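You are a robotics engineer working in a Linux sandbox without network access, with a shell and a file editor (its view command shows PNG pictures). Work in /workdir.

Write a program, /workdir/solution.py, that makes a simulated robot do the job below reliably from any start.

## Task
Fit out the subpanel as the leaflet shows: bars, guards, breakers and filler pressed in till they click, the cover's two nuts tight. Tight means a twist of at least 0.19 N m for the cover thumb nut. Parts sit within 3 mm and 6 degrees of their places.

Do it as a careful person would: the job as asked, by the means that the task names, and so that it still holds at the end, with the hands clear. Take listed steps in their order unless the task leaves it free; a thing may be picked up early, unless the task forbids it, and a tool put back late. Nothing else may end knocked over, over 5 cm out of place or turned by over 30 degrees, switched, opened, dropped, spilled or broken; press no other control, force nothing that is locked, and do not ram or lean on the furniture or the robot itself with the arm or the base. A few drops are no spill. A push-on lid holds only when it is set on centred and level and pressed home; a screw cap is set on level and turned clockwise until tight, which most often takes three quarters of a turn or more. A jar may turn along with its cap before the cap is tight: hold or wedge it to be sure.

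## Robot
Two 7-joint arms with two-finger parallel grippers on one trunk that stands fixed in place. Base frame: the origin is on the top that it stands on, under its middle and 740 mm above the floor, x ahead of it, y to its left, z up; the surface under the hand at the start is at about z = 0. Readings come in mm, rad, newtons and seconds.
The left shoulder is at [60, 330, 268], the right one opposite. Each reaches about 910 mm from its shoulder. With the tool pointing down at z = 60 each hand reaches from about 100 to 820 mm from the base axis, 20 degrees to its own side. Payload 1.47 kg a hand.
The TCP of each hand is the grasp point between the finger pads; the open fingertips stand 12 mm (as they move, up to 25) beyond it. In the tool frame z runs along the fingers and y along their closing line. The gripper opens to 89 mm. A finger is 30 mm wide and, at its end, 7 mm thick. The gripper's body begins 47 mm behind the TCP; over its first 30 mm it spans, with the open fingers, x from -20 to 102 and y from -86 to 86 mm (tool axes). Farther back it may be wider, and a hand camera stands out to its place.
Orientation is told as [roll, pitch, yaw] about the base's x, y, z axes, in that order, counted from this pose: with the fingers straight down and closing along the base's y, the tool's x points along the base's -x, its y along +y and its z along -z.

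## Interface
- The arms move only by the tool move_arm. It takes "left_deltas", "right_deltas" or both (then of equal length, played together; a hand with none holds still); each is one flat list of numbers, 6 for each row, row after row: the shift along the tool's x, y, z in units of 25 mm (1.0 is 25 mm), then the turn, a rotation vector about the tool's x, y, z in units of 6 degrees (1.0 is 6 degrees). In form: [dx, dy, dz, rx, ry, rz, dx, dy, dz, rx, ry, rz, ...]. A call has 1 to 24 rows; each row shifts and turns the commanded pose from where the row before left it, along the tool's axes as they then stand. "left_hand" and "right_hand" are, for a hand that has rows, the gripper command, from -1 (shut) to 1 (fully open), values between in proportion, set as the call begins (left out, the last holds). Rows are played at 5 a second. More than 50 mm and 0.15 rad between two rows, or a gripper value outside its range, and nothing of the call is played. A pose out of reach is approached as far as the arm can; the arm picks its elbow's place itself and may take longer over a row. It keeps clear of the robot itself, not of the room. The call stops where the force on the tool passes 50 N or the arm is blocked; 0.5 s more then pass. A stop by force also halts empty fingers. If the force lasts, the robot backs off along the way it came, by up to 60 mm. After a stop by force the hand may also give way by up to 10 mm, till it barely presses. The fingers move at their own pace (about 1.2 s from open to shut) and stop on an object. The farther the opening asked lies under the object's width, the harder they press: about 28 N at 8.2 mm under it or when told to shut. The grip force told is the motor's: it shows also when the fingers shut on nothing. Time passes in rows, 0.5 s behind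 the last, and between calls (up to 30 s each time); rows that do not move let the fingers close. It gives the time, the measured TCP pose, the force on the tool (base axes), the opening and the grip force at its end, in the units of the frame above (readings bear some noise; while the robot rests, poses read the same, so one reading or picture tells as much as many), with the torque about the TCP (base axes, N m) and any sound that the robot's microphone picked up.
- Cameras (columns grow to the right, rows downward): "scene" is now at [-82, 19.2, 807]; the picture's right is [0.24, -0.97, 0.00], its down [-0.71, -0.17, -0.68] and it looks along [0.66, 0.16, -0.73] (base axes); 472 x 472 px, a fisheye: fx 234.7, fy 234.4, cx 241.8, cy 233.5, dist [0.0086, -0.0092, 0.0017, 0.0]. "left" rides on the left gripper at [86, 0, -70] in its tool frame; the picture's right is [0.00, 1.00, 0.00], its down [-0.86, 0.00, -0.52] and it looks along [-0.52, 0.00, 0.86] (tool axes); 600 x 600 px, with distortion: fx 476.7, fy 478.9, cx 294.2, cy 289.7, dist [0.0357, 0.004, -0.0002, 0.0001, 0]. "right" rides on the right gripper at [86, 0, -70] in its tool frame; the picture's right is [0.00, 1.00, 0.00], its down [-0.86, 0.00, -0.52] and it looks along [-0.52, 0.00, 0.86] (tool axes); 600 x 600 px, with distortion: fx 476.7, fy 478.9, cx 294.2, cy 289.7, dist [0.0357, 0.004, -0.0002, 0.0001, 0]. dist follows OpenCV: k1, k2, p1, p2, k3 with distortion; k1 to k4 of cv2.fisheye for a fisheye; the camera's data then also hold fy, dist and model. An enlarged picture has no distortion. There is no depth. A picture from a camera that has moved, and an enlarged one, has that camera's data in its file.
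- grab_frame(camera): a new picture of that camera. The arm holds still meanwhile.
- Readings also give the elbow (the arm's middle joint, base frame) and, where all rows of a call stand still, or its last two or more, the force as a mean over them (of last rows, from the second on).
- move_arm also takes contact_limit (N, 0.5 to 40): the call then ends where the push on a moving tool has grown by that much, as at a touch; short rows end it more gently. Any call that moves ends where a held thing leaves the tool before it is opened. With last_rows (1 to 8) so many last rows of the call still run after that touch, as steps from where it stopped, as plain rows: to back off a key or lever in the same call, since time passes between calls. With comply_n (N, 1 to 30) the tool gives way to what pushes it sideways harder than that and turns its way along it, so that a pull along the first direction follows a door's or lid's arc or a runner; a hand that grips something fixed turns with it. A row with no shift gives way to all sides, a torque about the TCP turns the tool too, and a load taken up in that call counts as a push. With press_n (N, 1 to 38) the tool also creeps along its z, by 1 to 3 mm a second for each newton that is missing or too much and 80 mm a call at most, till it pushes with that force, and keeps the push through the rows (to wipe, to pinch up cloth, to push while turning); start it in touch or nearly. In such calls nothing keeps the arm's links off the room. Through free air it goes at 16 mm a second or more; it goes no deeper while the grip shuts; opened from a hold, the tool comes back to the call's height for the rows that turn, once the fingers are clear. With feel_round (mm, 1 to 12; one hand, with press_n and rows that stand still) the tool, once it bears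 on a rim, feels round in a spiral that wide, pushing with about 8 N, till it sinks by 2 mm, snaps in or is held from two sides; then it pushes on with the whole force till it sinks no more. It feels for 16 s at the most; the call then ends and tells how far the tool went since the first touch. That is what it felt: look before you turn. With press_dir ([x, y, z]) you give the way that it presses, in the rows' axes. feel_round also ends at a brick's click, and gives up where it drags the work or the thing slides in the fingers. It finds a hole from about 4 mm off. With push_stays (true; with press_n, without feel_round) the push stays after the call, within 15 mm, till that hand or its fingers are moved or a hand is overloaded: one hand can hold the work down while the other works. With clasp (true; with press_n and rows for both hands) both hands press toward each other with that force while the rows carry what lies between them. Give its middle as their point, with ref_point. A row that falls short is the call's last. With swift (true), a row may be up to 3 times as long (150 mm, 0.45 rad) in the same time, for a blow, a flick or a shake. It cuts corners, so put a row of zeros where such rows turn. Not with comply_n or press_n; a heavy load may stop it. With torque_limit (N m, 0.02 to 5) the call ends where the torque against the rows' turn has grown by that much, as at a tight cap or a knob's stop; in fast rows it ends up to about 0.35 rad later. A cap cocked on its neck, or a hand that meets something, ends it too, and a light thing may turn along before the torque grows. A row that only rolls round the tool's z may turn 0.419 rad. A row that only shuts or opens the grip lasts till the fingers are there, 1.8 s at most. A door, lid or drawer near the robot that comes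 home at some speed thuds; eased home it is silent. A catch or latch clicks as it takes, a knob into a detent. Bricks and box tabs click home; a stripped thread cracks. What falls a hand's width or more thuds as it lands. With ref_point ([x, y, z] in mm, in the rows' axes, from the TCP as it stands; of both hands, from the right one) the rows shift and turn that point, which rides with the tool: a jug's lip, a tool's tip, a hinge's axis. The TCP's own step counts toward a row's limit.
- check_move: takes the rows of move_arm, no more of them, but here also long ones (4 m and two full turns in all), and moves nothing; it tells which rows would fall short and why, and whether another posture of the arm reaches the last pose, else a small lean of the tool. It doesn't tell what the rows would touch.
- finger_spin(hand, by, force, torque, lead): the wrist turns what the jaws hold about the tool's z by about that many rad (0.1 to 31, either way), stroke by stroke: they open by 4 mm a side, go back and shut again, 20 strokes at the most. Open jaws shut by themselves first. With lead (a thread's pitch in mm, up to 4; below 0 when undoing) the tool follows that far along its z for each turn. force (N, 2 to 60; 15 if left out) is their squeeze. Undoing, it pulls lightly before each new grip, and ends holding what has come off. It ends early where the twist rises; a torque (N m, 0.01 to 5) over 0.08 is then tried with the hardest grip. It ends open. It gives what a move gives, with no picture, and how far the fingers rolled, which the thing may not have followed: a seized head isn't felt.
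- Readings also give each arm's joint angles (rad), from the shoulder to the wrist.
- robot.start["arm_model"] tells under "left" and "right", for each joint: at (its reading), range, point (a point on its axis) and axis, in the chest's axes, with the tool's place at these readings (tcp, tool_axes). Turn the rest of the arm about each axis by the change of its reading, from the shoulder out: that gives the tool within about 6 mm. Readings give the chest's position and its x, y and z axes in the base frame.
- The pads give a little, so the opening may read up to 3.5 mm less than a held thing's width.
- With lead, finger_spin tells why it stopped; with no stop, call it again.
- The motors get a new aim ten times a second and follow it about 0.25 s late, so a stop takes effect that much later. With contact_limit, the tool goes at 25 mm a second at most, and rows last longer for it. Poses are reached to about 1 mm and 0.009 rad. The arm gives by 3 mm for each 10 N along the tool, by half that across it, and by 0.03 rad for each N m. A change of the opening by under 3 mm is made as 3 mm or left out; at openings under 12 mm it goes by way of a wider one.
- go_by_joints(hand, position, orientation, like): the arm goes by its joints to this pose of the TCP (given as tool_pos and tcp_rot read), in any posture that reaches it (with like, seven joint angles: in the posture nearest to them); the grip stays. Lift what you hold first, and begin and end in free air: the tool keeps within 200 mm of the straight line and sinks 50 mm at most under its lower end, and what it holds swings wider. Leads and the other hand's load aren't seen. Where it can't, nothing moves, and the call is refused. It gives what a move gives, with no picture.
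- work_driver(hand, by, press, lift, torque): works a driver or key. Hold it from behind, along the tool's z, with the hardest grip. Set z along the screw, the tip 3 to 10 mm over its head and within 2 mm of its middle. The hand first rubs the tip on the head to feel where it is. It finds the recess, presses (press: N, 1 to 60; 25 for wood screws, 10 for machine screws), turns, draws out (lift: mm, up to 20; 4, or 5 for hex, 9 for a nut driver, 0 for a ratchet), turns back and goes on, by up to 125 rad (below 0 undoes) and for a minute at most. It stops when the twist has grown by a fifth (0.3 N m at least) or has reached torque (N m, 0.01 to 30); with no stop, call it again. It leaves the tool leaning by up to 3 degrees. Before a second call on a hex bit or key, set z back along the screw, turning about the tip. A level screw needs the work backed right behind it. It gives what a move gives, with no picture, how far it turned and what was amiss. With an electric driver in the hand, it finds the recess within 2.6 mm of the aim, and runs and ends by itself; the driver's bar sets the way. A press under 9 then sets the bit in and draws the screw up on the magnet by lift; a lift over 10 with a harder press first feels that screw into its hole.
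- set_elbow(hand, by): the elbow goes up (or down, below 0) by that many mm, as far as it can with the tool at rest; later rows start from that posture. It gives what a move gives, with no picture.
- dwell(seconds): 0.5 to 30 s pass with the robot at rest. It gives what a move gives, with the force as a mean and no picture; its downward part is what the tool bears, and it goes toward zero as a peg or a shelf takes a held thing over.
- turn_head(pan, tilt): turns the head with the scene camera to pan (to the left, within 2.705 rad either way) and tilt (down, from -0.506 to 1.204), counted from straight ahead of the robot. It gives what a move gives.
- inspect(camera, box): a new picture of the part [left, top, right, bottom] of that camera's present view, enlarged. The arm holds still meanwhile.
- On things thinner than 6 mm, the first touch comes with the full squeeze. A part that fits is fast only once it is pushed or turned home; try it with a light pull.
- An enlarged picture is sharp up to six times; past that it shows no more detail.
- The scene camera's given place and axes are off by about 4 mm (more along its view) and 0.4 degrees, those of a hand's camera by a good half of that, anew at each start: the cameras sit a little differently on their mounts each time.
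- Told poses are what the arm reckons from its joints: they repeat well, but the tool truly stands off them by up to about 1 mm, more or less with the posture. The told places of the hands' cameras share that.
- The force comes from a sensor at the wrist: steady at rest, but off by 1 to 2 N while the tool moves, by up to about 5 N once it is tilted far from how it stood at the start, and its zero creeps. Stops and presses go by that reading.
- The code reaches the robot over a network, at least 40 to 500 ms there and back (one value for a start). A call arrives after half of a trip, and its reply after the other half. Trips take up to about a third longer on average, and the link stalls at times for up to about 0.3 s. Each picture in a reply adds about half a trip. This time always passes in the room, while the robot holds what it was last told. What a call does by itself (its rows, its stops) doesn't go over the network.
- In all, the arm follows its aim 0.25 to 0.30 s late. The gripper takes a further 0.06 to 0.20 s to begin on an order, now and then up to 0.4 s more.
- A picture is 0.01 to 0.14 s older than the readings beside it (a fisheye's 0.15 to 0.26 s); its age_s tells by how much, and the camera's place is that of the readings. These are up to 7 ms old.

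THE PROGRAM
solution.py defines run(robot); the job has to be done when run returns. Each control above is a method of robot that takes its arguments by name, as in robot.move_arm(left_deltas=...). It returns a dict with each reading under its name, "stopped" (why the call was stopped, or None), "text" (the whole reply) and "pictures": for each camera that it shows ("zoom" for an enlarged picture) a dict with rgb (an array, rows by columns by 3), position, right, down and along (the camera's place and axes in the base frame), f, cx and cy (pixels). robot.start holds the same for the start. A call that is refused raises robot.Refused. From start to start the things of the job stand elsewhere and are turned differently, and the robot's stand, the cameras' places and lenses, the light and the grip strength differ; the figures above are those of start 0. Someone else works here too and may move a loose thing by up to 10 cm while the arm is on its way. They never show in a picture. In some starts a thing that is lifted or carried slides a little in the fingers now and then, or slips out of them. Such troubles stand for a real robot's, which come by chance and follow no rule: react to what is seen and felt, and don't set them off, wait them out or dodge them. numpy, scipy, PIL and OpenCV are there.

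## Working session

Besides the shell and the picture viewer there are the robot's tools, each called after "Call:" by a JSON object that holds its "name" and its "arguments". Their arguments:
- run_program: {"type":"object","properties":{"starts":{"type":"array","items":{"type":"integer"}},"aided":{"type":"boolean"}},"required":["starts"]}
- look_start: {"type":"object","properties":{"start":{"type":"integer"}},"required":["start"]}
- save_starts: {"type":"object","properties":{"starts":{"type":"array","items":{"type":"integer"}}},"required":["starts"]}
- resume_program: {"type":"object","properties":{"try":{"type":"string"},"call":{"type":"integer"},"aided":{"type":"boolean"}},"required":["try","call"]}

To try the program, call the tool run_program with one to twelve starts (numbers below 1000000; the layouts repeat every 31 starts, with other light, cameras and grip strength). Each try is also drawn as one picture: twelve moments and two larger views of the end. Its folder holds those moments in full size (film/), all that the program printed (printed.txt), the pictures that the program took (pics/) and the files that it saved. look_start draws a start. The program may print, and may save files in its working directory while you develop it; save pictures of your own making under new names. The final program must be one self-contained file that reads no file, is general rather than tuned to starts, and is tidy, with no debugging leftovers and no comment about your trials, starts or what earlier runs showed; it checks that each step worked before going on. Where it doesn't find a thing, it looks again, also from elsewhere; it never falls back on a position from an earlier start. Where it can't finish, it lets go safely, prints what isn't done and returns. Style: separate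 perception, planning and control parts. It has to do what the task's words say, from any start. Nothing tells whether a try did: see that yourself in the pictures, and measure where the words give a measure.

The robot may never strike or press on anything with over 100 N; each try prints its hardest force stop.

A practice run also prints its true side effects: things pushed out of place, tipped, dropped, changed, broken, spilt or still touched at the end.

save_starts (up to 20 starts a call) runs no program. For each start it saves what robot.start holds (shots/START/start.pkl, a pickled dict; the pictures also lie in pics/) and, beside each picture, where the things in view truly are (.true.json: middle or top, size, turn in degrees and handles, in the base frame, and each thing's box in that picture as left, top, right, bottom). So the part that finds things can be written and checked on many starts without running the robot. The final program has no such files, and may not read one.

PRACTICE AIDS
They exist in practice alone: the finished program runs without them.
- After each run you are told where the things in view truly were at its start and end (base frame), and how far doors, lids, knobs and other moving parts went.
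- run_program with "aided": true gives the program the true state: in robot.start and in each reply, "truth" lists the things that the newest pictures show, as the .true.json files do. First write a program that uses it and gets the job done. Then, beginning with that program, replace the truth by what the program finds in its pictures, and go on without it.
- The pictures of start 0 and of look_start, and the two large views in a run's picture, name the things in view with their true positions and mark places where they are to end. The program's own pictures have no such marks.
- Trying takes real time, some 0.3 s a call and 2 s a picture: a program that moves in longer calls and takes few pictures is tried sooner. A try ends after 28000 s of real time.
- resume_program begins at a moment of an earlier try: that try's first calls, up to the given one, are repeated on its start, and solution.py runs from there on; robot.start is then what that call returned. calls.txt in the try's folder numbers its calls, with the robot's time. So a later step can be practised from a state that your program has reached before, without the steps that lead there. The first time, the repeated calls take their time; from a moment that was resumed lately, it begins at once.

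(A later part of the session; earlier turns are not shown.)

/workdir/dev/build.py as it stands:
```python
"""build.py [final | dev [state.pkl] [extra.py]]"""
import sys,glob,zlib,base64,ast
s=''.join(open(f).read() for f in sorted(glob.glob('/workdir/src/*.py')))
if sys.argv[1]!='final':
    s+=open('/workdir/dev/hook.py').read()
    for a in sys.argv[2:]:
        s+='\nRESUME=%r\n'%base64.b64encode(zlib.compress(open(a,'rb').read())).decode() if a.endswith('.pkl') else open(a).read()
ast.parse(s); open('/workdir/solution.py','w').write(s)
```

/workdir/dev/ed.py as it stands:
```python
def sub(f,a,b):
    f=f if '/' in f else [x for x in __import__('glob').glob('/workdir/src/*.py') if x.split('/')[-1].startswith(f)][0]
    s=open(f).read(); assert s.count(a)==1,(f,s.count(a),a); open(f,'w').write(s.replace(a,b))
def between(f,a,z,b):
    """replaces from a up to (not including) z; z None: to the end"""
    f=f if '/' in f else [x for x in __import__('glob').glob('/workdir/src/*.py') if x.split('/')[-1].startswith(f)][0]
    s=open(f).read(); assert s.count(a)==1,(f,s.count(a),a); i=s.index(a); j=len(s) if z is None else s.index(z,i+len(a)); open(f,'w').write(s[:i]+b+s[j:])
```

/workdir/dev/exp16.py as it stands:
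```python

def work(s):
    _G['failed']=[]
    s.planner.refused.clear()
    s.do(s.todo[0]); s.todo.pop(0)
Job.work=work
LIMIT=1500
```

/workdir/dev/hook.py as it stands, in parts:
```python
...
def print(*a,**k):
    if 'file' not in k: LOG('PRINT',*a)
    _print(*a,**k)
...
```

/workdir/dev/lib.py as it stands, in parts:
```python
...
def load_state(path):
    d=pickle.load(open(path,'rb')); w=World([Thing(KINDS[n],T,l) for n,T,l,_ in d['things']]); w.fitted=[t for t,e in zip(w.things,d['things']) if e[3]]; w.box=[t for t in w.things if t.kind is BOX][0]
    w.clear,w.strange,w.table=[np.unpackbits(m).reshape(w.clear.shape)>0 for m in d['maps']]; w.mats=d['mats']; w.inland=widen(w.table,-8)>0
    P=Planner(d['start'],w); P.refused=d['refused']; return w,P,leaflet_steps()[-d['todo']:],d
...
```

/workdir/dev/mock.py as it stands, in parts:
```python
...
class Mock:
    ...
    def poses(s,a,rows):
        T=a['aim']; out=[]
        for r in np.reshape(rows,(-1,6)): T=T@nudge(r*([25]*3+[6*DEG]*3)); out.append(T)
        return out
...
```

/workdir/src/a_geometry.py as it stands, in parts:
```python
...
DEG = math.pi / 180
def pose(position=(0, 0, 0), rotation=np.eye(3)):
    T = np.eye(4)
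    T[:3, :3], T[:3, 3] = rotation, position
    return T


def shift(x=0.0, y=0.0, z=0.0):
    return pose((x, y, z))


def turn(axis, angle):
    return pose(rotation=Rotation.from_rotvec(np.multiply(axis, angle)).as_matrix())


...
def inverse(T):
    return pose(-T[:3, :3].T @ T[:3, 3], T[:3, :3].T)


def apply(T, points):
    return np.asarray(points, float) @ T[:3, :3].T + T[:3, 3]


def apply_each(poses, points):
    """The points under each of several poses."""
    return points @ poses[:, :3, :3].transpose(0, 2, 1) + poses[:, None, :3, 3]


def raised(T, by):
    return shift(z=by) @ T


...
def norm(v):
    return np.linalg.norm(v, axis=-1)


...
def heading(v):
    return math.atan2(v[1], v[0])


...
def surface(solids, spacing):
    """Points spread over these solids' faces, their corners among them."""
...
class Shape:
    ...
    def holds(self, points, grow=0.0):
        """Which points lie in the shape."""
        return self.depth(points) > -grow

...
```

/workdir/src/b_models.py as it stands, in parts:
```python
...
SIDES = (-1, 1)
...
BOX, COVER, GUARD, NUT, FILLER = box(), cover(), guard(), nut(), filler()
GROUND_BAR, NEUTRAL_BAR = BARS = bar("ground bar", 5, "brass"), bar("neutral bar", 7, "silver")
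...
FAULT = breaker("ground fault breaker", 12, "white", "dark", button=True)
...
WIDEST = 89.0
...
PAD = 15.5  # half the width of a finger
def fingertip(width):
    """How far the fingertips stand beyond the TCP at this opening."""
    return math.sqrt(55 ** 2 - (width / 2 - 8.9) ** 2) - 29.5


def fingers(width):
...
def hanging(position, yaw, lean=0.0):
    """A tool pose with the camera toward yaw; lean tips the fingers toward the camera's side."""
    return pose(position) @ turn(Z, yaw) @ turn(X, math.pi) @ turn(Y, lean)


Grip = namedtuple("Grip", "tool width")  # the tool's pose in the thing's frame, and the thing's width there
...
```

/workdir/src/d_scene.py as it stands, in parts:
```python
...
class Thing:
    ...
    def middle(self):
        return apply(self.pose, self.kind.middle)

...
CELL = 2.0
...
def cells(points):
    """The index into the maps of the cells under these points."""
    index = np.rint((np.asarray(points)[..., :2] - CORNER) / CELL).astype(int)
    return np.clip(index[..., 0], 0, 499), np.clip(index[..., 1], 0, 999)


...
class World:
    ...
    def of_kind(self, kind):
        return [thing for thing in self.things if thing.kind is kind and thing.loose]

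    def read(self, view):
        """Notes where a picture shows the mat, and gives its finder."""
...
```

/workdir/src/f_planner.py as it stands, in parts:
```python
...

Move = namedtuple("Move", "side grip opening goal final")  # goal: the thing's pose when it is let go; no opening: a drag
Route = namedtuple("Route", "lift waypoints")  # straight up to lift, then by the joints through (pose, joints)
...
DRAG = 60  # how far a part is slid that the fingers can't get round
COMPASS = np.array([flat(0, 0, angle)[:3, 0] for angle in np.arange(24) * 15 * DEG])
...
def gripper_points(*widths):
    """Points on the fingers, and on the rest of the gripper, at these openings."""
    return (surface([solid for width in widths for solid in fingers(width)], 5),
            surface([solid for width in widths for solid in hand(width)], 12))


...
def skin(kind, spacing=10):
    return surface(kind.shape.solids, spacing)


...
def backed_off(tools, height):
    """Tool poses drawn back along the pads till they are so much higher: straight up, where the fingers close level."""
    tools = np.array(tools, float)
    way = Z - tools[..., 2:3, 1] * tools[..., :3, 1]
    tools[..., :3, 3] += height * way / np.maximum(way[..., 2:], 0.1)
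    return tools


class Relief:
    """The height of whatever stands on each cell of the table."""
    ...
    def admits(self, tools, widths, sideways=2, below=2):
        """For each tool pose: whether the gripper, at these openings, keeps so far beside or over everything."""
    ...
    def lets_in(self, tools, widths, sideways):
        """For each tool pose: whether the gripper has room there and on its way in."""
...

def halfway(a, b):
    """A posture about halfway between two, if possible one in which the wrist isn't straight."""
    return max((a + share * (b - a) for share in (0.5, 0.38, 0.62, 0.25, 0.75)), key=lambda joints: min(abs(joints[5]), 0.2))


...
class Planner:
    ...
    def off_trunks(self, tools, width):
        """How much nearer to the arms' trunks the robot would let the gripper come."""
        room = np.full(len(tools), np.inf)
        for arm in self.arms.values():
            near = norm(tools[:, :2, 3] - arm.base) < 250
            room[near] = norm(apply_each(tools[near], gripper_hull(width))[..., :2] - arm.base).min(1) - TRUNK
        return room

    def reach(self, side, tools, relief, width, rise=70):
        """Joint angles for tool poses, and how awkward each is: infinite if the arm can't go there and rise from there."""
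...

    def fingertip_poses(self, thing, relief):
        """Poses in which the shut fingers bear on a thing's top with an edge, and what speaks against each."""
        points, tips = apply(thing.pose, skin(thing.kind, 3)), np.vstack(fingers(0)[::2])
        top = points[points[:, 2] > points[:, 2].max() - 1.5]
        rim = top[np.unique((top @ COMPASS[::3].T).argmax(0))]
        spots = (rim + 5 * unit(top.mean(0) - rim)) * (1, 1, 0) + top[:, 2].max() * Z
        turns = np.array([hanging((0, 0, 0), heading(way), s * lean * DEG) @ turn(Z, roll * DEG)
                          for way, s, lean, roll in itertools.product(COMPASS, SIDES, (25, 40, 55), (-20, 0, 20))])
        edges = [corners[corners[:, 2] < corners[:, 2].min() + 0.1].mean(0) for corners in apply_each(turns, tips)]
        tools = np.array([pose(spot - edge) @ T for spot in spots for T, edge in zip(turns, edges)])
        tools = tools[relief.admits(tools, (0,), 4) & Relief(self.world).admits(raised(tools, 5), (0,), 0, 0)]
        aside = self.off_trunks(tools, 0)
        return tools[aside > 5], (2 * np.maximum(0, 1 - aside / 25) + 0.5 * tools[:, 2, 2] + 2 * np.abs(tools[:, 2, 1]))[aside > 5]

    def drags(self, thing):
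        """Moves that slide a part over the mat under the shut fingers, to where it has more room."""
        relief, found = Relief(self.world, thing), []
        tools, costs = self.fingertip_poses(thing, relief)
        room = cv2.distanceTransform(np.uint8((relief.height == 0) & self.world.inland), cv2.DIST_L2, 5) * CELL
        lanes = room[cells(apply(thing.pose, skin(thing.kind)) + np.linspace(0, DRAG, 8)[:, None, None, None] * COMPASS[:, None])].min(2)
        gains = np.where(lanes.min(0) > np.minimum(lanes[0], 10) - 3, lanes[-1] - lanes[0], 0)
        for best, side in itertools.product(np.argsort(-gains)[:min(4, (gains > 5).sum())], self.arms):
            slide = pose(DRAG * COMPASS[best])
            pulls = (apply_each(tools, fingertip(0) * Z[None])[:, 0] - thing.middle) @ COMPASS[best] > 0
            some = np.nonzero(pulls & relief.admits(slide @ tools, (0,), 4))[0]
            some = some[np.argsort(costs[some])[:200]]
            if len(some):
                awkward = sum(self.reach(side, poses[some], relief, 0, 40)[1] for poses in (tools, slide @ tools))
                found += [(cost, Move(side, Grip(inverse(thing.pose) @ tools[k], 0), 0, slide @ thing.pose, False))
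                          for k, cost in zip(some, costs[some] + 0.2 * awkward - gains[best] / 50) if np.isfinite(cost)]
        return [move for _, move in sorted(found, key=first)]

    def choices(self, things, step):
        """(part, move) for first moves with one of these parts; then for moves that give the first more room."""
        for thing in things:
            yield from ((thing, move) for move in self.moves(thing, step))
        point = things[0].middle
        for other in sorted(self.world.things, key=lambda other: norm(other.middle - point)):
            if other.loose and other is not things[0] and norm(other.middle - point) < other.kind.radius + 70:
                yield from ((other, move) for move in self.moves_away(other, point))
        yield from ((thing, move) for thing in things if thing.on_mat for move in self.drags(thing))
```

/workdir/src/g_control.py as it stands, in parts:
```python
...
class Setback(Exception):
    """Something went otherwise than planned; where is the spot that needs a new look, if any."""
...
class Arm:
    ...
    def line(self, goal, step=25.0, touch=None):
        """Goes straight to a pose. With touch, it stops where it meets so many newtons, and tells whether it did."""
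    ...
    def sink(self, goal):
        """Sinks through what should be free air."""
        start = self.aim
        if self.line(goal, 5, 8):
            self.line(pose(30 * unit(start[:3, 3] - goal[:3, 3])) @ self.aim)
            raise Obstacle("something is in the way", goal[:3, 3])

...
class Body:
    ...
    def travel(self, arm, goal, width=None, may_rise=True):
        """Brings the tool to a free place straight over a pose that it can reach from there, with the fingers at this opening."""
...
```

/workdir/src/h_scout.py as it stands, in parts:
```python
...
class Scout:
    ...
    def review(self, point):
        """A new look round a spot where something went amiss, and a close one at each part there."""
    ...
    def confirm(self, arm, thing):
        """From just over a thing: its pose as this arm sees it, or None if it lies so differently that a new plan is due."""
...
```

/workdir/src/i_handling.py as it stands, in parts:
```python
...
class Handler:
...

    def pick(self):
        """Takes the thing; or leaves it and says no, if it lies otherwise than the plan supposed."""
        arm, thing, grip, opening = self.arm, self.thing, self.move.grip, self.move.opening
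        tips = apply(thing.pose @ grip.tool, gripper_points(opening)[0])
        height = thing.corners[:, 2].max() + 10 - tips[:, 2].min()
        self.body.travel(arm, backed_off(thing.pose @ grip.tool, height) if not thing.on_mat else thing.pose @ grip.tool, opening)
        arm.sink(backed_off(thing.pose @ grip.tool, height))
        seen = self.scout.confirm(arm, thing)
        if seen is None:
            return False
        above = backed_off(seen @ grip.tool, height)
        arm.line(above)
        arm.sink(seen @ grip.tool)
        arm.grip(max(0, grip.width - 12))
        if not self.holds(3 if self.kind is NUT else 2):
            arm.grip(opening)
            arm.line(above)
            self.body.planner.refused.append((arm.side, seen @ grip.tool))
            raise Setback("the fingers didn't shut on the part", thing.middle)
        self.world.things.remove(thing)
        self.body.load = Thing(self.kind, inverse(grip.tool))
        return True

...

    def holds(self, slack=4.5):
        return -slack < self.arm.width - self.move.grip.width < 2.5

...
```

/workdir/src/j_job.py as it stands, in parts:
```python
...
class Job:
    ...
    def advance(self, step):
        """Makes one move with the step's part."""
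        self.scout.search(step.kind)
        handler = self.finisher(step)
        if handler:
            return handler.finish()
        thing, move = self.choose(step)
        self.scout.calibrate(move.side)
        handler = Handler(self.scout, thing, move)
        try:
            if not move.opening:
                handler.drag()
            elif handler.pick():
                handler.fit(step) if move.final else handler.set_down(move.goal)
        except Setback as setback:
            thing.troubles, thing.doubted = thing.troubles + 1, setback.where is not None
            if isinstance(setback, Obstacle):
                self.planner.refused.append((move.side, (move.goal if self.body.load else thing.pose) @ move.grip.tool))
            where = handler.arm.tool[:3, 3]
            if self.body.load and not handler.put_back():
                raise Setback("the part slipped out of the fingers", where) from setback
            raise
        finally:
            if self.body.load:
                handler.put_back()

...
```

```bash
cd /workdir; grep -v "  check\|identify" runs/039_start67/log.txt | cut -c1-260 | head -70
```

```text
[107 0s 678] STEP ground bar
[111 231s 705]    move_arm l {'left_hand': -0.33} p [231.5 393.9 217.1] F [-0.4  0.8  0.6] M [-0.13 -0.07  0.01] w 29.7  
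[120 248s 775]    move_arm l {'left_hand': -1.0} p [231.5 393.9 217. ] F [-0.3  0.8  0.6] M [-0.12 -0.05  0.01] w 0.0  
[121 248s 775] DRAG ground bar left [146.89 345.06   6.5 ] [ 0. 60.  0.] [-0.21 -0.79 -0.57]
[124 256s 800]    move_arm l {'contact_limit': 8} p [153.3 386.   51.4] F [-0.3  0.4  1.5] M [ 0.13 -0.07  0.04] w 0.0  
[125 259s 809]    move_arm l {'contact_limit': 4} p [153.3 386.9  39.6] F [-0.7  2.3  5. ] M [ 0.1  -0.06  0.05] w 0.0  stopped in row 9 (left hand): the force on the tool changed by as much as was asked; the c
[125 259s 809]  TOUCH True [-0.11 -0.02  1.5 ] False
[126 262s 818]    move_arm l {'contact_limit': 15} p [153.9 446.6  38.2] F [-0.4  0.1  1. ] M [ 0.1  -0.06  0.04] w 0.0  
[129 269s 841]    move_arm l {'left_hand': 1.0} p [153.3 447.  113.6] F [-0.2  0.3  1.1] M [ 0.1  -0.05  0.01] w 88.8  
[133 270s 859]  reviewed [147.38 404.74   6.5 ] [('ground fault breaker', 1, array([276.14, 479.3 ,  12.  ])), ('guard', 0, array([200.43, 350.16,   9.5 ])), ('ground bar', 1, array([147.56, 347.71,   6.5 ]))] [('ground bar', [149.0, 347.0, 7.0], 90), ('lug gu
[133 270s 859] STEP ground bar
[137 292s 921]    move_arm l {'left_hand': -0.33} p [147.4 442.1 235.5] F [-0.2  0.5  0.6] M [-0.01 -0.03  0.01] w 30.0  
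[142 298s 941]    move_arm l {'left_hand': -1.0} p [147.4 442.1 235.5] F [-0.1  0.5  0.5] M [-0.01 -0.01  0.  ] w 0.0  
[143 298s 941] DRAG ground bar left [147.56 347.71   6.5 ] [ 0. 60.  0.] [-0.41 -0.71 -0.57]
[146 303s 953]    move_arm l {'contact_limit': 8} p [156.3 388.3  51. ] F [0.1 0.5 1.2] M [ 0.08 -0.07  0.01] w 0.0  
[147 306s 959]    move_arm l {'contact_limit': 4} p [156.9 388.8  39.6] F [0.1 0.6 2.2] M [ 0.15 -0.1   0.01] w 0.0  stopped in row 9 (left hand): the force on the tool changed by as much as was asked; the c
[147 306s 959]  TOUCH True [ 0.1  -0.02  1.5 ] False
[148 309s 968]    move_arm l {'contact_limit': 15} p [156.2 448.4  38.6] F [-0.2  0.2  1.4] M [ 0.14 -0.11  0.02] w 0.0  
[151 316s 984]    move_arm l {'left_hand': 1.0} p [156.2 448.1 113.9] F [-0.2  0.5  1.1] M [ 0.08 -0.09  0.03] w 88.8  
[155 317s 998]  reviewed [146.96 407.29   6.5 ] [('ground fault breaker', 1, array([276.14, 479.3 ,  12.  ])), ('guard', 0, array([200.72, 350.57,   9.5 ])), ('ground bar', 1, array([148.02, 347.85,   6.5 ]))] [('ground bar', [149.0, 347.0, 7.0], 90), ('lug gu
[155 317s 998] STEP ground bar
[159 327s 1021]    move_arm l {'left_hand': -1.0} p [146.5 444.9 235. ] F [0.  0.5 0.8] M [ 0.    0.   -0.01] w 0.0  
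[160 327s 1021] DRAG ground bar left [148.02 347.85   6.5 ] [ 0. 60.  0.] [-0.32 -0.56 -0.77]
[163 332s 1035]    move_arm l {'contact_limit': 8} p [153.6 382.3  53.3] F [0.  0.5 1.2] M [ 0.05 -0.07  0.01] w 0.0  
[164 334s 1042]    move_arm l {'contact_limit': 4} p [153.8 383.2  41.6] F [0.1 0.6 1.2] M [ 0.03 -0.04  0.01] w 0.0  stopped in row 9 (left hand): the force on the tool changed by as much as was asked; the c
[164 334s 1042]  TOUCH True [0.35 0.85 1.72] False
[165 337s 1050]    move_arm l {'contact_limit': 15} p [153.5 443.   40.3] F [0.2 0.7 1.3] M [ 0.03 -0.04  0.  ] w 0.0  
[168 344s 1070]    move_arm l {'left_hand': 1.0} p [152.8 442.8 115.1] F [0.1 0.8 1.1] M [ 0.   -0.04  0.02] w 88.8  
[172 345s 1083]  reviewed [148.06 408.51   6.5 ] [('ground fault breaker', 1, array([276.14, 479.3 ,  12.  ])), ('guard', 0, array([200.49, 350.05,   9.5 ])), ('ground bar', 1, array([147.78, 348.03,   6.5 ]))] [('ground bar', [149.0, 347.0, 7.0], 90), ('lug g
[172 345s 1083] STEP ground bar
[176 354s 1106]    move_arm l {'left_hand': -1.0} p [148.  445.8 235.3] F [-0.1  0.6  0.7] M [-0.02 -0.02  0.  ] w 0.0  
[177 354s 1106] DRAG ground bar left [147.78 348.03   6.5 ] [ 0. 60.  0.] [-0.32 -0.56 -0.77]
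[180 362s 1129]    move_arm l {'contact_limit': 8} p [152.7 382.7  53.6] F [-0.2  0.5  1.3] M [ 0.05 -0.09  0.04] w 0.0  
[181 365s 1136]    move_arm l {'contact_limit': 4} p [153.2 383.   41.7] F [-0.2  0.5  1.2] M [ 0.04 -0.1   0.04] w 0.0  stopped in row 9 (left hand): the force on the tool changed by as much as was asked; the c
[181 365s 1136]  TOUCH True [0.01 0.47 1.82] False
[182 368s 1145]    move_arm l {'contact_limit': 15} p [152.7 443.1  40.6] F [-0.3  0.5  1.1] M [ 0.03 -0.09  0.04] w 0.0  
[185 375s 1163]    move_arm l {'left_hand': 1.0} p [152.5 442.4 115.5] F [-0.1  0.6  1.1] M [ 0.03 -0.07  0.02] w 88.8  
[191 378s 1197]  reviewed [147.29 408.6    6.5 ] [('ground fault breaker', 1, array([277.28, 480.75,  12.  ])), ('guard', 0, array([200.61, 350.07,   9.5 ])), ('ground bar', 1, array([148.11, 348.03,   6.5 ]))] [('ground bar', [149.0, 348.0, 7.0], 90), ('lug g
[191 378s 1197] STEP ground bar
[193 378s 1210] DRAG ground bar left [148.11 348.03   6.5 ] [ 0. 60.  0.] [-0.58 -0.58 -0.57]
[194 391s 1216]    move_arm l {'left_hand': -1.0} p [179.7 427.7 235.2] F [0.  0.6 0.9] M [-0.05 -0.06  0.04] w 0.0  
[196 398s 1234] PRINT ground bar: a pose is out of reach
[196 398s 1234] STEP ground bar
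[196 398s 1238] PRINT ground bar: there is no way to take the part
[198 406s 1261]    move_arm l {'left_hand': 1.0} p [148.  387.5 121.6] F [0.1 0.5 1.2] M [ 0.07 -0.1   0.02] w 88.8  
[202 410s 1300]  reviewed [148.11 348.03   6.5 ] [('ground fault breaker', 1, array([277.28, 480.75,  12.  ])), ('guard', 0, array([199.2 , 350.22,   9.5 ])), ('ground bar', 1, array([146.77, 347.61,   6.5 ]))] [('ground bar', [149.0, 348.0, 7.0], 90), ('lug g
[202 410s 1300] STEP ground bar
[206 432s 1342]    move_arm l {'left_hand': -0.33} p [244.8 348.  217. ] F [0.3 0.6 0.5] M [-0.09  0.04  0.02] w 30.4  
[217 463s 1445]    move_arm l {'left_hand': -1.0} p [244.8 348.  216.9] F [0.3 0.5 0.5] M [-0.08  0.04  0.02] w 0.0  
[218 463s 1445] DRAG ground bar left [146.77 347.61   6.5 ] [ 0. 60.  0.] [-0.41 -0.71 -0.57]
[221 470s 1466]    move_arm l {'contact_limit': 8} p [155.5 387.7  51.2] F [0.2 0.3 1.3] M [ 0.11 -0.07  0.  ] w 0.0  
[222 473s 1473]    move_arm l {'contact_limit': 4} p [155.9 388.7  39.7] F [0.8 2.1 4.3] M [ 0.06 -0.02 -0.01] w 0.0  stopped in row 9 (left hand): the force on the tool changed by as much as was asked; the c
[222 473s 1473]  TOUCH True [-0.04 -0.03  1.6 ] False
[223 476s 1481]    move_arm l {'contact_limit': 15} p [155.2 448.2  38.8] F [0.2 0.  1.2] M [ 0.13 -0.06 -0.04] w 0.0  
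[226 482s 1502]    move_arm l {'left_hand': 1.0} p [155.2 448.2 113.8] F [0.5 0.2 1.3] M [ 0.13 -0.05 -0.06] w 88.4  
[227 482s 1502] PRINT TIME UP
[228 487s 1513] PRINT Not done: ground bar
[228 487s 1513] PRINT Not done: neutral bar
[228 487s 1513] PRINT Not done: left guard
[228 487s 1513] PRINT Not done: right guard
[228 487s 1513] PRINT Not done: main breaker in bay 1
[228 487s 1513] PRINT Not done: blue breaker in bay 3
[228 487s 1513] PRINT Not done: blue breaker in bay 6
[228 487s 1513] PRINT Not done: red breaker in bay 4
[228 487s 1513] PRINT Not done: red breaker in bay 5
[228 487s 1513] PRINT Not done: ground fault breaker in bay 7
[228 487s 1513] PRINT Not done: cover
[228 487s 1513] PRINT Not done: far nut
[228 487s 1513] PRINT Not done: near nut
[228 487s 1513] PRINT Not done: filler
```

```bash
cd /workdir; export OMP_NUM_THREADS=1 OPENBLAS_NUM_THREADS=1; grep -n "def holds" -A8 src/a_geometry.py; cat > /tmp/e.py <<'E'
exec(open('/workdir/dev/ed.py').read())
between('f_pl','''    def fingertip_poses(self, thing, relief):''','''    def choices(self, things, step):''','''    def drags(self, thing):
        """Moves that pinch an end of a part, askew if need be, and pull it over the mat to where it has more room."""
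        relief, found = Relief(self.world, thing), []
        room = cv2.distanceTransform(np.uint8((relief.height == 0) & self.world.inland), cv2.DIST_L2, 5) * CELL
        lanes = room[cells(apply(thing.pose, skin(thing.kind)) + np.linspace(0, DRAG, 8)[:, None, None, None] * COMPASS[:, None])].min(2)
        gains = np.where(lanes.min(0) > np.minimum(lanes[0], 10) - 3, lanes[-1] - lanes[0], 0)
        for width, opening, tools, costs in askew_grips(thing):
            aside = self.off_trunks(tools, opening)
            usable = (aside > 5) & relief.lets_in(tools, (width, opening), 2)
            tools, costs = tools[usable], (costs + 2 * np.maximum(0, 1 - aside / 25))[usable]
            for best, side in itertools.product(np.argsort(-gains)[:min(4, (gains > 5).sum())], self.arms):
                slide = pose(DRAG * COMPASS[best])
                pulls = (tools[:, :3, 2] @ COMPASS[best] < -0.2) & relief.admits(slide @ tools, (width, opening))
                if pulls.any():
                    awkward = sum(self.reach(side, poses[pulls], relief, opening, 40)[1] for poses in (tools, slide @ tools))
                    found += [(cost, Move(side, Grip(inverse(thing.pose) @ tool, width), opening, slide @ thing.pose, False, True))
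                              for tool, cost in zip(tools[pulls], costs[pulls] + 0.2 * awkward - gains[best] / 50) if np.isfinite(cost)]
        return [move for _, move in sorted(found, key=first)]

''')
sub('f_pl','''def halfway(a, b):
''','''def askew_grips(thing):
    """Shallow grips on a thing's ends, with the pads up to 30 degrees off its faces: (width, opening, tool poses, their costs)."""
    turns = [hanging((0, 0, 0), heading(way), s * lean * DEG) @ turn(Z, roll * DEG)
             for way, s, lean, roll in itertools.product(COMPASS, SIDES, (25, 40, 52, 62), (-24, -12, 0, 12, 24))]
    for axis, solid in thing.kind.pinches:
        corners, across, width = apply(thing.pose, solid), thing.pose[:3, axis], float(np.ptp(solid[:, axis]))
        if abs(across[2]) > 0.3 or width > WIDEST - 10:
            continue
        along, opening, tools = np.cross(across, Z), width + 9, []
        for T in [T for T in turns if abs(T[:3, 1] @ across) > 0.86]:
            end = corners.mean(0) - math.copysign(np.ptp(corners @ along) / 2 - 4, T[:3, 2] @ along) * along
            tool = pose(end) @ T @ shift(math.copysign(PAD, T[2, 0]), 0, -fingertip(opening))
            tool = raised(tool, corners[:, 2].min() + 2.5 - apply(tool, np.vstack(fingers(opening)))[:, 2].min())
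            path = apply_each(inverse(thing.pose) @ np.array([backed_off(tool, by) for by in (0, 6, 14)]), gripper_points(opening)[0])
            if not thing.kind.shape.holds(path[norm(path - thing.kind.middle) < thing.kind.radius + 2], 1.5).any():
                tools.append(tool)
        if tools:
            yield width, opening, np.array(tools), 6 * (1 - np.abs(np.array(tools)[:, :3, 1] @ across))


def halfway(a, b):
''')
sub('f_pl','''"side grip opening goal final")  # goal: the thing's pose when it is let go; no opening: a drag''','''"side grip opening goal final drags", defaults=[False])  # goal: the thing's pose when it is let go''')
sub('j_job','''            if not move.opening:
                handler.drag()
''','''            if move.drags:
                handler.drag()
''')
between('i_h','''    def pick(self):''','''    def holds(self, slack=4.5):''','''    def pinch(self):
        """Shuts the fingers on the thing, and gives the pose over it; or gives None, if it lies otherwise than the plan supposed."""
        arm, thing, grip, opening = self.arm, self.thing, self.move.grip, self.move.opening
        tips = apply(thing.pose @ grip.tool, gripper_points(opening)[0])
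        height = thing.corners[:, 2].max() + 10 - tips[:, 2].min()
        self.body.travel(arm, backed_off(thing.pose @ grip.tool, height) if not thing.on_mat else thing.pose @ grip.tool, opening)
        arm.sink(backed_off(thing.pose @ grip.tool, height))
        seen = self.scout.confirm(arm, thing)
        if seen is None:
            return None
        above = backed_off(seen @ grip.tool, height)
        arm.line(above)
        arm.sink(seen @ grip.tool)
        arm.grip(max(0, grip.width - 12))
        return above

    def pick(self):
        """Takes the thing, and tells whether it did."""
        arm, above = self.arm, self.pinch()
        if above is None:
            return False
        if not self.holds(3 if self.kind is NUT else 2):
            self.body.planner.refused.append((arm.side, arm.aim))
            arm.grip(self.move.opening)
            arm.line(above)
            raise Setback("the fingers didn't shut on the part", self.thing.middle)
        self.world.things.remove(self.thing)
        self.body.load = Thing(self.kind, inverse(self.move.grip.tool))
        return True

    def drag(self):
        """Pulls the thing over the mat to its goal, and sees where it has come to lie."""
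        arm, slide, above = self.arm, self.move.goal @ inverse(self.thing.pose), self.pinch()
        if above is None:
            return
        start = arm.aim
        self.body.planner.refused.append((arm.side, start))  # once is enough from this side
        with contextlib.suppress(Setback):
            arm.line(slide @ raised(start, 1), 5, 12)
        slide = pose((arm.aim - start)[:3, 3] * (1, 1, 0))
        self.thing.pose = slide @ self.thing.pose
        arm.grip(self.move.opening + 4)
        arm.line(slide @ above, 5)
        self.scout.review(self.thing.middle)

''')
E
python3 /tmp/e.py; cat > /tmp/a.py <<'E'
exec(open('/workdir/dev/lib.py').read())
w,P,todo,d=load_state('/workdir/runs/036_start67/s0107.pkl'); P.refused.clear()
th=w.of_kind(GROUND_BAR)[0]; t=time.time(); ms=P.drags(th); print(len(ms),time.time()-t, th.middle)
for m in ms[:10]:
    T=th.pose@m.grip.tool; tip=apply(T,np.vstack(fingers(m.opening))); tip=tip[tip[:,2]<tip[:,2].min()+.1].mean(0)
    print(m.side,'tip',tip,'z',T[:3,2],'y',T[:3,1],'way',(m.goal-th.pose)[:2,3],'off %.0f'%P.off_trunks(T[None],m.opening)[0],P.reach(m.side,T,Relief(w,th),m.opening,40))
for L,k in ((1,FILLER),(10,GROUND_BAR),(24,NUT),(24,FILLER),(29,FILLER),(27,FAULT),(5,GUARD)):
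    w,P,todo,d=load_state(f'/workdir/states/L{L}.pkl'); th=min(w.of_kind(k),key=lambda t:norm(t.middle[:2]-(60,330))); t=time.time(); ms=P.drags(th)
    print(L,k.name,th.middle,len(ms),'%.1f'%(time.time()-t),[(m.side,(m.goal-th.pose)[:2,3],(th.pose@m.grip.tool)[:3,2]) for m in ms[:1]])
E
python3 /tmp/a.py
```

```text
158:    def holds(self, points, grow=0.0):
159-        """Which points lie in the shape."""
160-        return self.depth(points) > -grow
161-
162-    def depth(self, points):
163-        """About how deep each point lies in the shape; below 0, how far outside."""
164-        return -np.min([(points @ faces[:, :3].T + faces[:, 3]).max(-1) for faces in self.faces], 0)
165-
166-    def hides(self, eye, points, grow=-0.15):
12 0.9457001686096191 [146.89 345.06   6.5 ]
left tip [164.29 376.04   2.5 ] z [-0.23 -0.85 -0.47] y [-0.93  0.05  0.36] way [ 0. 60.] off 16 (array([[-1.04,  0.27,  0.  ,  2.66,  0.25,  1.28, -2.67]]), array([0.69]))
left tip [164.59 377.16   2.5 ] z [-0.2  -0.76 -0.62] y [-0.95 -0.01  0.32] way [ 0. 60.] off 12 (array([[-1.01,  0.07,  0.  ,  2.81,  0.26,  1.17, -2.64]]), array([0.92]))
left tip [165.03 373.95   2.5 ] z [-0.23 -0.85 -0.47] y [-0.97  0.16  0.18] way [ 0. 60.] off 13 (array([[-1.05,  0.28,  0.  ,  2.66,  0.24,  1.27, -2.88]]), array([1.39]))
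left tip [163.93 380.77   2.5 ] z [-0.   -0.88 -0.47] y [-0.91 -0.19  0.36] way [ 0. 60.] off 13 (array([[-1.23,  0.25,  0.  ,  2.71,  0.32,  1.25, -2.66]]), array([0.83]))
left tip [165.19 378.95   2.5 ] z [-0.   -0.88 -0.47] y [-0.98 -0.1   0.18] way [ 0. 60.] off 11 (array([[-1.24,  0.25,  0.  ,  2.72,  0.31,  1.24, -2.87]]), array([1.5]))
left tip [165.19 374.52   2.5 ] z [-0.2  -0.76 -0.62] y [-0.98  0.13  0.16] way [ 0. 60.] off 9 (array([[-1.02,  0.07,  0.  ,  2.81,  0.25,  1.16, -2.85]]), array([1.51]))
left tip [165.19 379.55   2.5 ] z [-0.   -0.79 -0.62] y [-0.98 -0.13  0.16] way [ 0. 60.] off 8 (array([[-1.19,  0.04,  0.  ,  2.86,  0.33,  1.14, -2.83]]), array([1.52]))
left tip [163.93 381.93   2.5 ] z [-0.   -0.79 -0.62] y [-0.91 -0.25  0.32] way [ 0. 60.] off 11 (array([[-1.18,  0.03,  0.  ,  2.85,  0.33,  1.15, -2.62]]), array([1.16]))
left tip [164.9  378.31   2.5 ] z [-0.17 -0.62 -0.77] y [-0.96 -0.06  0.26] way [ 0. 60.] off 7 (array([[-0.95, -0.21,  0.  ,  2.98,  0.27,  1.05, -2.58]]), array([1.68]))
left tip [164.9  378.31   2.5 ] z [-0.17 -0.62 -0.77] y [ 0.96  0.06 -0.26] way [ 0. 60.] off 7 (array([[-0.95, -0.21,  0.  ,  2.98,  0.27,  1.05,  0.57]]), array([1.68]))
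1 filler [142.64 391.25   9.  ] 278 2.9 [('left', array([15.53, 57.96]), array([-0.  , -0.88, -0.47]))]
10 ground bar [165.23 343.97   6.5 ] 0 0.5 []
24 nut [132.33 410.14   7.  ] 122 1.6 [('left', array([30.  , 51.96]), array([-0.85, -0.23, -0.47]))]
24 filler [114.07 232.28   9.  ] 323 4.7 [('left', array([ -0., -60.]), array([-0.17,  0.62, -0.77]))]
29 filler [ 60.44 215.65   9.  ] 199 3.5 [('left', array([-15.53, -57.96]), array([-0.76,  0.44, -0.47]))]
27 ground fault breaker [126.29 228.28  12.  ] 0 1.7 []
5 guard [199.91 349.75   9.5 ] 0 0.8 []
```

```bash
cd /workdir; export OMP_NUM_THREADS=1 OPENBLAS_NUM_THREADS=1; cat > /tmp/e.py <<'E'
exec(open('/workdir/dev/ed.py').read())
sub('f_pl','(25, 40, 52, 62), (-24, -12, 0, 12, 24))]','(25, 40, 52, 62), range(-36, 37, 12))]')
sub('f_pl','abs(T[:3, 1] @ across) > 0.86]','abs(T[:3, 1] @ across) > 0.83]')
sub('f_pl','pads up to 30 degrees off','pads up to 34 degrees off')
sub('f_pl','np.ptp(corners @ along) / 2 - 4,','np.ptp(corners @ along) / 2 - 3,')
E
python3 /tmp/e.py; python3 /tmp/a.py | head -8; sed -i 's/LIMIT=1500/LIMIT=1e9; _G["t1"]=None/' dev/exp16.py; cat >> dev/exp16.py <<'E'
_w=Job.work
def work(s):
    global LIMIT; LIMIT=time.time()-_G['t0']+620; _w(s)
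Job.work=work
E
python3 dev/build.py dev runs/036_start67/s0107.pkl dev/exp16.py
```

```text
17 1.2530779838562012 [146.89 345.06   6.5 ]
left tip [164.25 377.03   2.5 ] z [-0.23 -0.85 -0.47] y [-0.93  0.05  0.36] way [ 0. 60.] off 17 (array([[-1.04,  0.27,  0.  ,  2.66,  0.24,  1.28, -2.67]]), array([0.66]))
left tip [162.71 379.16   2.5 ] z [-0.23 -0.85 -0.47] y [-0.85 -0.06  0.52] way [ 0. 60.] off 19 (array([[-1.04,  0.27,  0.  ,  2.65,  0.25,  1.29, -2.45]]), array([0.55]))
left tip [164.55 378.15   2.5 ] z [-0.2  -0.76 -0.62] y [-0.95 -0.01  0.32] way [ 0. 60.] off 13 (array([[-1.01,  0.07,  0.  ,  2.8 ,  0.26,  1.17, -2.64]]), array([0.89]))
left tip [164.99 374.95   2.5 ] z [-0.23 -0.85 -0.47] y [-0.97  0.16  0.18] way [ 0. 60.] off 14 (array([[-1.05,  0.28,  0.  ,  2.66,  0.24,  1.27, -2.88]]), array([1.36]))
left tip [163.89 381.77   2.5 ] z [-0.   -0.88 -0.47] y [-0.91 -0.19  0.36] way [ 0. 60.] off 14 (array([[-1.23,  0.25,  0.  ,  2.71,  0.32,  1.26, -2.66]]), array([0.8]))
left tip [163.14 380.78   2.5 ] z [-0.2  -0.76 -0.62] y [-0.88 -0.14  0.46] way [ 0. 60.] off 16 (array([[-1.  ,  0.07,  0.  ,  2.8 ,  0.26,  1.17, -2.42]]), array([0.71]))
left tip [165.15 379.95   2.5 ] z [-0.   -0.88 -0.47] y [-0.98 -0.1   0.18] way [ 0. 60.] off 11 (array([[-1.24,  0.26,  0.  ,  2.71,  0.31,  1.25, -2.87]]), array([1.47]))
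```

Call:
{"name": "resume_program", "arguments": {"try": "036_start67", "call": 101, "aided": true}}

```text
start 67: the program ran to its end; ended at 432 s after 116 calls; force stops 0; side effects: none; picture: runs/040_start67/film.png
truly, at the start (base frame, mm): subpanel cover middle [303.0, -96.0, 11.0], turned -177.0 degrees; neutral bar middle [575.0, 579.0, 7.0], turned 170.0 degrees; ground bar middle [148.0, 345.0, 7.0], turned -88.0 degrees; lug guard middle [200.0, 350.0, 10.0], turned -152.0 degrees; lug guard middle [405.0, 627.0, 10.0], turned 125.0 degrees; main breaker middle [158.0, 658.0, 25.0], turned 59.0 degrees; blue-handled breaker middle [459.0, 340.0, 12.0], turned 153.0 degrees; red-handled breaker middle [97.0, 448.0, 12.0], turned -9.0 degrees; red-handled breaker middle [416.0, 488.0, 12.0], turned 15.0 degrees; blue-handled breaker middle [537.0, 689.0, 12.0], turned -94.0 degrees; ground fault breaker middle [277.0, 480.0, 12.0], turned 13.0 degrees; filler plate middle [42.0, 664.0, 9.0], turned 158.0 degrees; cover thumb nut middle [501.0, 258.0, 7.0], turned -36.0 degrees; cover thumb nut middle [375.0, 723.0, 7.0], turned 118.0 degrees; blue pex pipe middle [380.0, -260.0, 53.0], turned -90.0 degrees; subpanel leaflet middle [634.0, 280.0, 133.0], turned -90.0 degrees
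truly, at the end (base frame, mm): subpanel cover middle [303.0, -96.0, 11.0], turned -177.0 degrees; neutral bar middle [575.0, 579.0, 7.0], turned 170.0 degrees; ground bar middle [141.0, 348.0, 7.0], turned -78.0 degrees; lug guard middle [200.0, 350.0, 10.0], turned -152.0 degrees; main breaker middle [158.0, 658.0, 25.0], turned 59.0 degrees; blue-handled breaker middle [459.0, 340.0, 12.0], turned 153.0 degrees; red-handled breaker middle [416.0, 488.0, 12.0], turned 15.0 degrees; blue-handled breaker middle [537.0, 689.0, 12.0], turned -94.0 degrees; ground fault breaker middle [277.0, 480.0, 12.0], turned 13.0 degrees; filler plate middle [42.0, 664.0, 9.0], turned 158.0 degrees
ground bar: there is no way to take the part
ground bar: there is no way to take the part
TIME UP
Not done: ground bar
Not done: neutral bar
Not done: left guard
Not done: right guard
Not done: main breaker in bay 1
Not done: blue breaker in bay 3
Not done: blue breaker in bay 6
Not done: red breaker in bay 4
Not done: red breaker in bay 5
Not done: ground fault breaker in bay 7
Not done: cover
Not done: far nut
Not done: near nut
Not done: filler
left 14 failed [] calls 224 clock 432.0 real 643
```

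```bash
cd /workdir; grep -v "  check\|identify\|Not done" runs/040_start67/log.txt | cut -c1-230 | head -60
```

```text
[107 0s 7] STEP ground bar
[111 231s 29]    move_arm l {'left_hand': -0.33} p [231.5 393.9 217.2] F [-0.4  0.7  0.7] M [-0.11 -0.06  0.01] w 29.7  
[118 231s 81] DRAG ground bar left [146.89 345.06   6.5 ] [ 0. 60.  0.] [-0.23 -0.85 -0.47]
[119 248s 85]    move_arm l {'left_hand': -0.44} p [231.5 393.9 217.1] F [-0.4  0.7  0.6] M [-0.1  -0.05  0.01] w 24.8  
[122 255s 102]    move_arm l {'contact_limit': 8} p [164.2 391.2  54.7] F [-0.4  0.3  1.2] M [ 0.15 -0.07  0.04] w 24.8  
[123 255s 104]  pregrasp ground bar 6 merit 0.83 moved [0.95 1.72 0.49] 2.0
[123 255s 104]  pregrasp ground bar 20 merit 0.83 moved [0.97 1.73 0.53] 2.1
[123 255s 104]  pregrasp ground bar 3 merit 0.60 moved [ 0.01 -0.06  0.01] 0.1
[123 255s 104]  pregrasp ground bar 3 merit 0.60 moved [ 0.04 -0.02  0.11] 0.1
[123 255s 104]  pregrasp ground bar 3 merit 0.64 moved [0.94 0.06 0.16] 1.0
[125 258s 111]    move_arm l {'contact_limit': 8} p [157.3 393.7  34.3] F [-0.3  0.6  1.2] M [ 0.12 -0.06  0.04] w 24.8  
[126 259s 116]    move_arm l {'left_hand': -0.91} p [157.9 394.   35.8] F [1.6 0.4 5. ] M [ 0.09 -0.06  0.06] w 0.0  
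[127 260s 119]    move_arm l {'contact_limit': 12} p [156.5 409.7  35.6] F [-0.2  0.2  1.2] M [ 0.14 -0.05  0.01] w 4.0  stopped in row 4 (left hand): the held thing left the tool; the commanded pose is now the 
[127 260s 119]   MISS [ -0.71 -43.67   0.19] F [-0.2  0.2  1.2] clock: 260.4 | left_tool_pos: [156.5, 409.7, 35.6] | left_tcp_rot: [0.653, 0.939, 2.066] | left_ft_force: [-0.2, 0.2, 1.2] | left_torque: [0.14, -0.05, 0.01] | left_w
[128 262s 122]    move_arm l {'left_hand': -0.35} p [156.5 409.7  35.5] F [-0.4  0.4  1.2] M [ 0.13 -0.07  0.05] w 28.7  
[131 268s 139]    move_arm l {'left_hand': 1.0} p [164.3 409.3 125.1] F [-0.3  0.4  1.2] M [ 0.12 -0.06  0.03] w 88.8  
[136 272s 169]  reviewed [147.14 363.11   6.5 ] [('ground fault breaker', 1, array([276.14, 479.3 ,  12.  ])), ('guard', 0, array([199.8 , 349.72,   9.5 ])), ('ground bar', 1, array([142.79, 348.3 ,   6.5 ]))] [('ground bar', [144
[136 272s 169] STEP ground bar
[140 293s 214]    move_arm l {'left_hand': -0.53} p [230.8 411.6 217.2] F [-0.1  0.3  0.4] M [-0.05 -0.02  0.  ] w 20.8  
[153 293s 282] PRINT ground bar: there is no way to take the part
[154 318s 300]    move_arm l {'left_hand': 1.0} p [230.8 411.6 217.1] F [-0.1  0.5  0.5] M [-0.07 -0.02  0.  ] w 88.4  
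[158 319s 319]  reviewed [142.79 348.3    6.5 ] [('ground fault breaker', 1, array([276.14, 479.3 ,  12.  ])), ('guard', 0, array([199.76, 349.77,   9.5 ])), ('ground bar', 1, array([142.78, 348.41,   6.5 ]))] [('ground bar', [144
[158 319s 319] STEP ground bar
[162 338s 363]    move_arm l {'left_hand': -0.53} p [226.9 396.7 216.8] F [0.2 0.8 0.8] M [-0.13  0.02  0.  ] w 20.5  
[171 338s 405] DRAG ground bar left [142.78 348.41   6.5 ] [ 0. 60.  0.] [-0.23 -0.85 -0.47]
[172 352s 409]    move_arm l {'left_hand': -0.44} p [226.9 396.7 216.8] F [0.2 0.8 0.8] M [-0.12  0.02  0.01] w 24.4  
[175 358s 425]    move_arm l {'contact_limit': 8} p [164.  396.3  56. ] F [0.  0.3 1.2] M [ 0.14 -0.04 -0.01] w 24.4  
[176 358s 426]  pregrasp ground bar 6 merit 0.84 moved [0.85 1.63 0.29] 1.9
[176 358s 426]  pregrasp ground bar 20 merit 0.84 moved [0.86 1.64 0.31] 1.9
[176 358s 426]  pregrasp ground bar 3 merit 0.60 moved [ 0.01 -0.1  -0.02] 0.1
[176 358s 426]  pregrasp ground bar 3 merit 0.61 moved [0.02 0.03 0.04] 0.1
[176 358s 426]  pregrasp ground bar 3 merit 0.63 moved [0.97 0.14 0.14] 1.0
[178 361s 433]    move_arm l {'contact_limit': 8} p [152.2 396.1  35. ] F [-0.1  0.5  1.3] M [ 0.14 -0.05  0.01] w 24.4  
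[179 362s 435]    move_arm l {'left_hand': -0.91} p [152.3 396.1  35. ] F [0.  0.4 1.3] M [ 0.14 -0.04  0.  ] w 3.3  
[180 366s 443]    move_arm l {'contact_limit': 12} p [152.2 456.6  36.8] F [-0.2 -0.1  1.1] M [ 0.15 -0.06  0.01] w 3.3  
[181 367s 446]    move_arm l {'left_hand': -0.35} p [152.2 456.8  36.7] F [-0.1 -0.1  0.9] M [ 0.14 -0.05 -0.01] w 29.0  
[184 374s 461]    move_arm l {'left_hand': 1.0} p [164.6 457.5 126.6] F [0.1 0.3 1.3] M [ 0.15 -0.04 -0.02] w 88.8  
[188 375s 474]  reviewed [143.63 410.03   6.5 ] [('ground fault breaker', 1, array([276.14, 479.3 ,  12.  ])), ('guard', 0, array([200.3 , 350.15,   9.5 ])), ('ground bar', 1, array([139.8 , 348.91,   6.5 ]))] [('ground bar', [141
[188 375s 474] STEP ground bar
[192 383s 491]    move_arm l {'left_hand': -0.44} p [143.5 447.3 235.7] F [-0.1  0.6  0.6] M [-0.03  0.   -0.01] w 25.1  
[197 383s 509] PRINT ground bar: there is no way to take the part
[198 393s 523]    move_arm l {'left_hand': 1.0} p [143.5 447.2 235.6] F [0.1 0.6 0.6] M [-0.03  0.01 -0.01] w 88.8  
[202 397s 560]  reviewed [139.8  348.91   6.5 ] [('ground fault breaker', 1, array([276.14, 479.3 ,  12.  ])), ('guard', 0, array([199.43, 349.87,   9.5 ])), ('ground bar', 1, array([139.26, 348.06,   6.5 ]))] [('ground bar', [141
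[202 397s 560] STEP ground bar
[206 412s 579]    move_arm l {'left_hand': -0.19} p [236.  348.9 217.5] F [0.1 0.7 0.6] M [-0.11  0.02  0.01] w 35.6  
[211 417s 592]    move_arm l {'left_hand': -0.44} p [236.  348.9 217.5] F [0.1 0.7 0.6] M [-0.1   0.01  0.01] w 24.4  
[222 417s 631] PRINT TIME UP
[224 432s 643] END {'check_move': (59, 4.2), 'move_arm': (34, 4.4), 'go_by_joints': (8, 6.7), 'inspect': (15, 3.5)} cpu 134 rss 226
```

```bash
cd /workdir; export OMP_NUM_THREADS=1 OPENBLAS_NUM_THREADS=1; cat > /tmp/e.py <<'E'
exec(open('/workdir/dev/ed.py').read())
between('f_pl','''def askew_grips(thing):''','''def halfway(a, b):''','''def askew_grips(thing):
    """Shallow grips on a thing's ends, with the pads a little off its faces: (width, opening, tool poses, their costs)."""
    turns = [hanging((0, 0, 0), heading(way), s * lean * DEG) @ turn(Z, roll * DEG)
             for way, s, lean, roll in itertools.product(COMPASS, SIDES, (28, 40, 52, 62), range(-16, 17, 8))]
    for axis, solid in thing.kind.pinches:
        across, width, points = thing.pose[:3, axis], float(np.ptp(solid[:, axis])), apply(thing.pose, surface([solid], 1.5))
        if abs(across[2]) > 0.3 or width > WIDEST - 10:
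            continue
        middle, along, opening, found = apply(thing.pose, solid).mean(0), np.cross(across, Z), width + 6, []
        faces = [points[s * (points - middle) @ across > width / 2 - 0.1] for s in SIDES]
        for T, depth in itertools.product([T for T in turns if abs(T[:3, 1] @ across) > 0.93], (2, 4, 7, 11)):
            end = middle - math.copysign(np.ptp(points @ along) / 2 - depth, T[:3, 2] @ along) * along
            tool = pose(end) @ T @ shift(math.copysign(PAD, T[2, 0]), 0, -fingertip(opening))
            tool = raised(tool, points[:, 2].min() + 1.3 - apply(tool, np.vstack(fingers(opening)))[:, 2].min())
            area = 2.25 * min((apply(inverse(tool), face)[:, 2] < fingertip(width)).sum() for face in faces)
            path = apply_each(inverse(thing.pose) @ np.array([backed_off(tool, by) for by in (0, 6, 14)]), gripper_points(opening)[0])
            if area > 15 and not thing.kind.shape.holds(path[norm(path - thing.kind.middle) < thing.kind.radius + 2], 0.6).any():
                found.append((tool, 10 * (1 - abs(T[:3, 1] @ across)) - 0.5 * math.log(min(area, 150) / 150)))
        if found:
            yield width, opening, *map(np.array, zip(*found))


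''')
E
python3 /tmp/e.py; cat > /tmp/a.py <<'E'
exec(open('/workdir/dev/lib.py').read())
w,P,todo,d=load_state('/workdir/runs/036_start67/s0107.pkl'); P.refused.clear()
th=w.of_kind(GROUND_BAR)[0]; t=time.time(); ms=P.drags(th); print(len(ms),time.time()-t, th.middle)
for m in ms[:16]:
    T=th.pose@m.grip.tool; tips=[apply(T,(math.copysign(PAD,-T[2,0]),s*m.opening/2,fingertip(m.opening))) for s in SIDES]
    print(m.side,'tips',*tips,'z',T[:3,2],'y',T[:3,1],'off %.0f'%P.off_trunks(T[None],m.opening)[0],P.reach(m.side,T,Relief(w,th),m.opening,40)[0][0,6].round(2))
E
python3 /tmp/a.py
```

```text
0 1.3209123611450195 [146.89 345.06   6.5 ]
```

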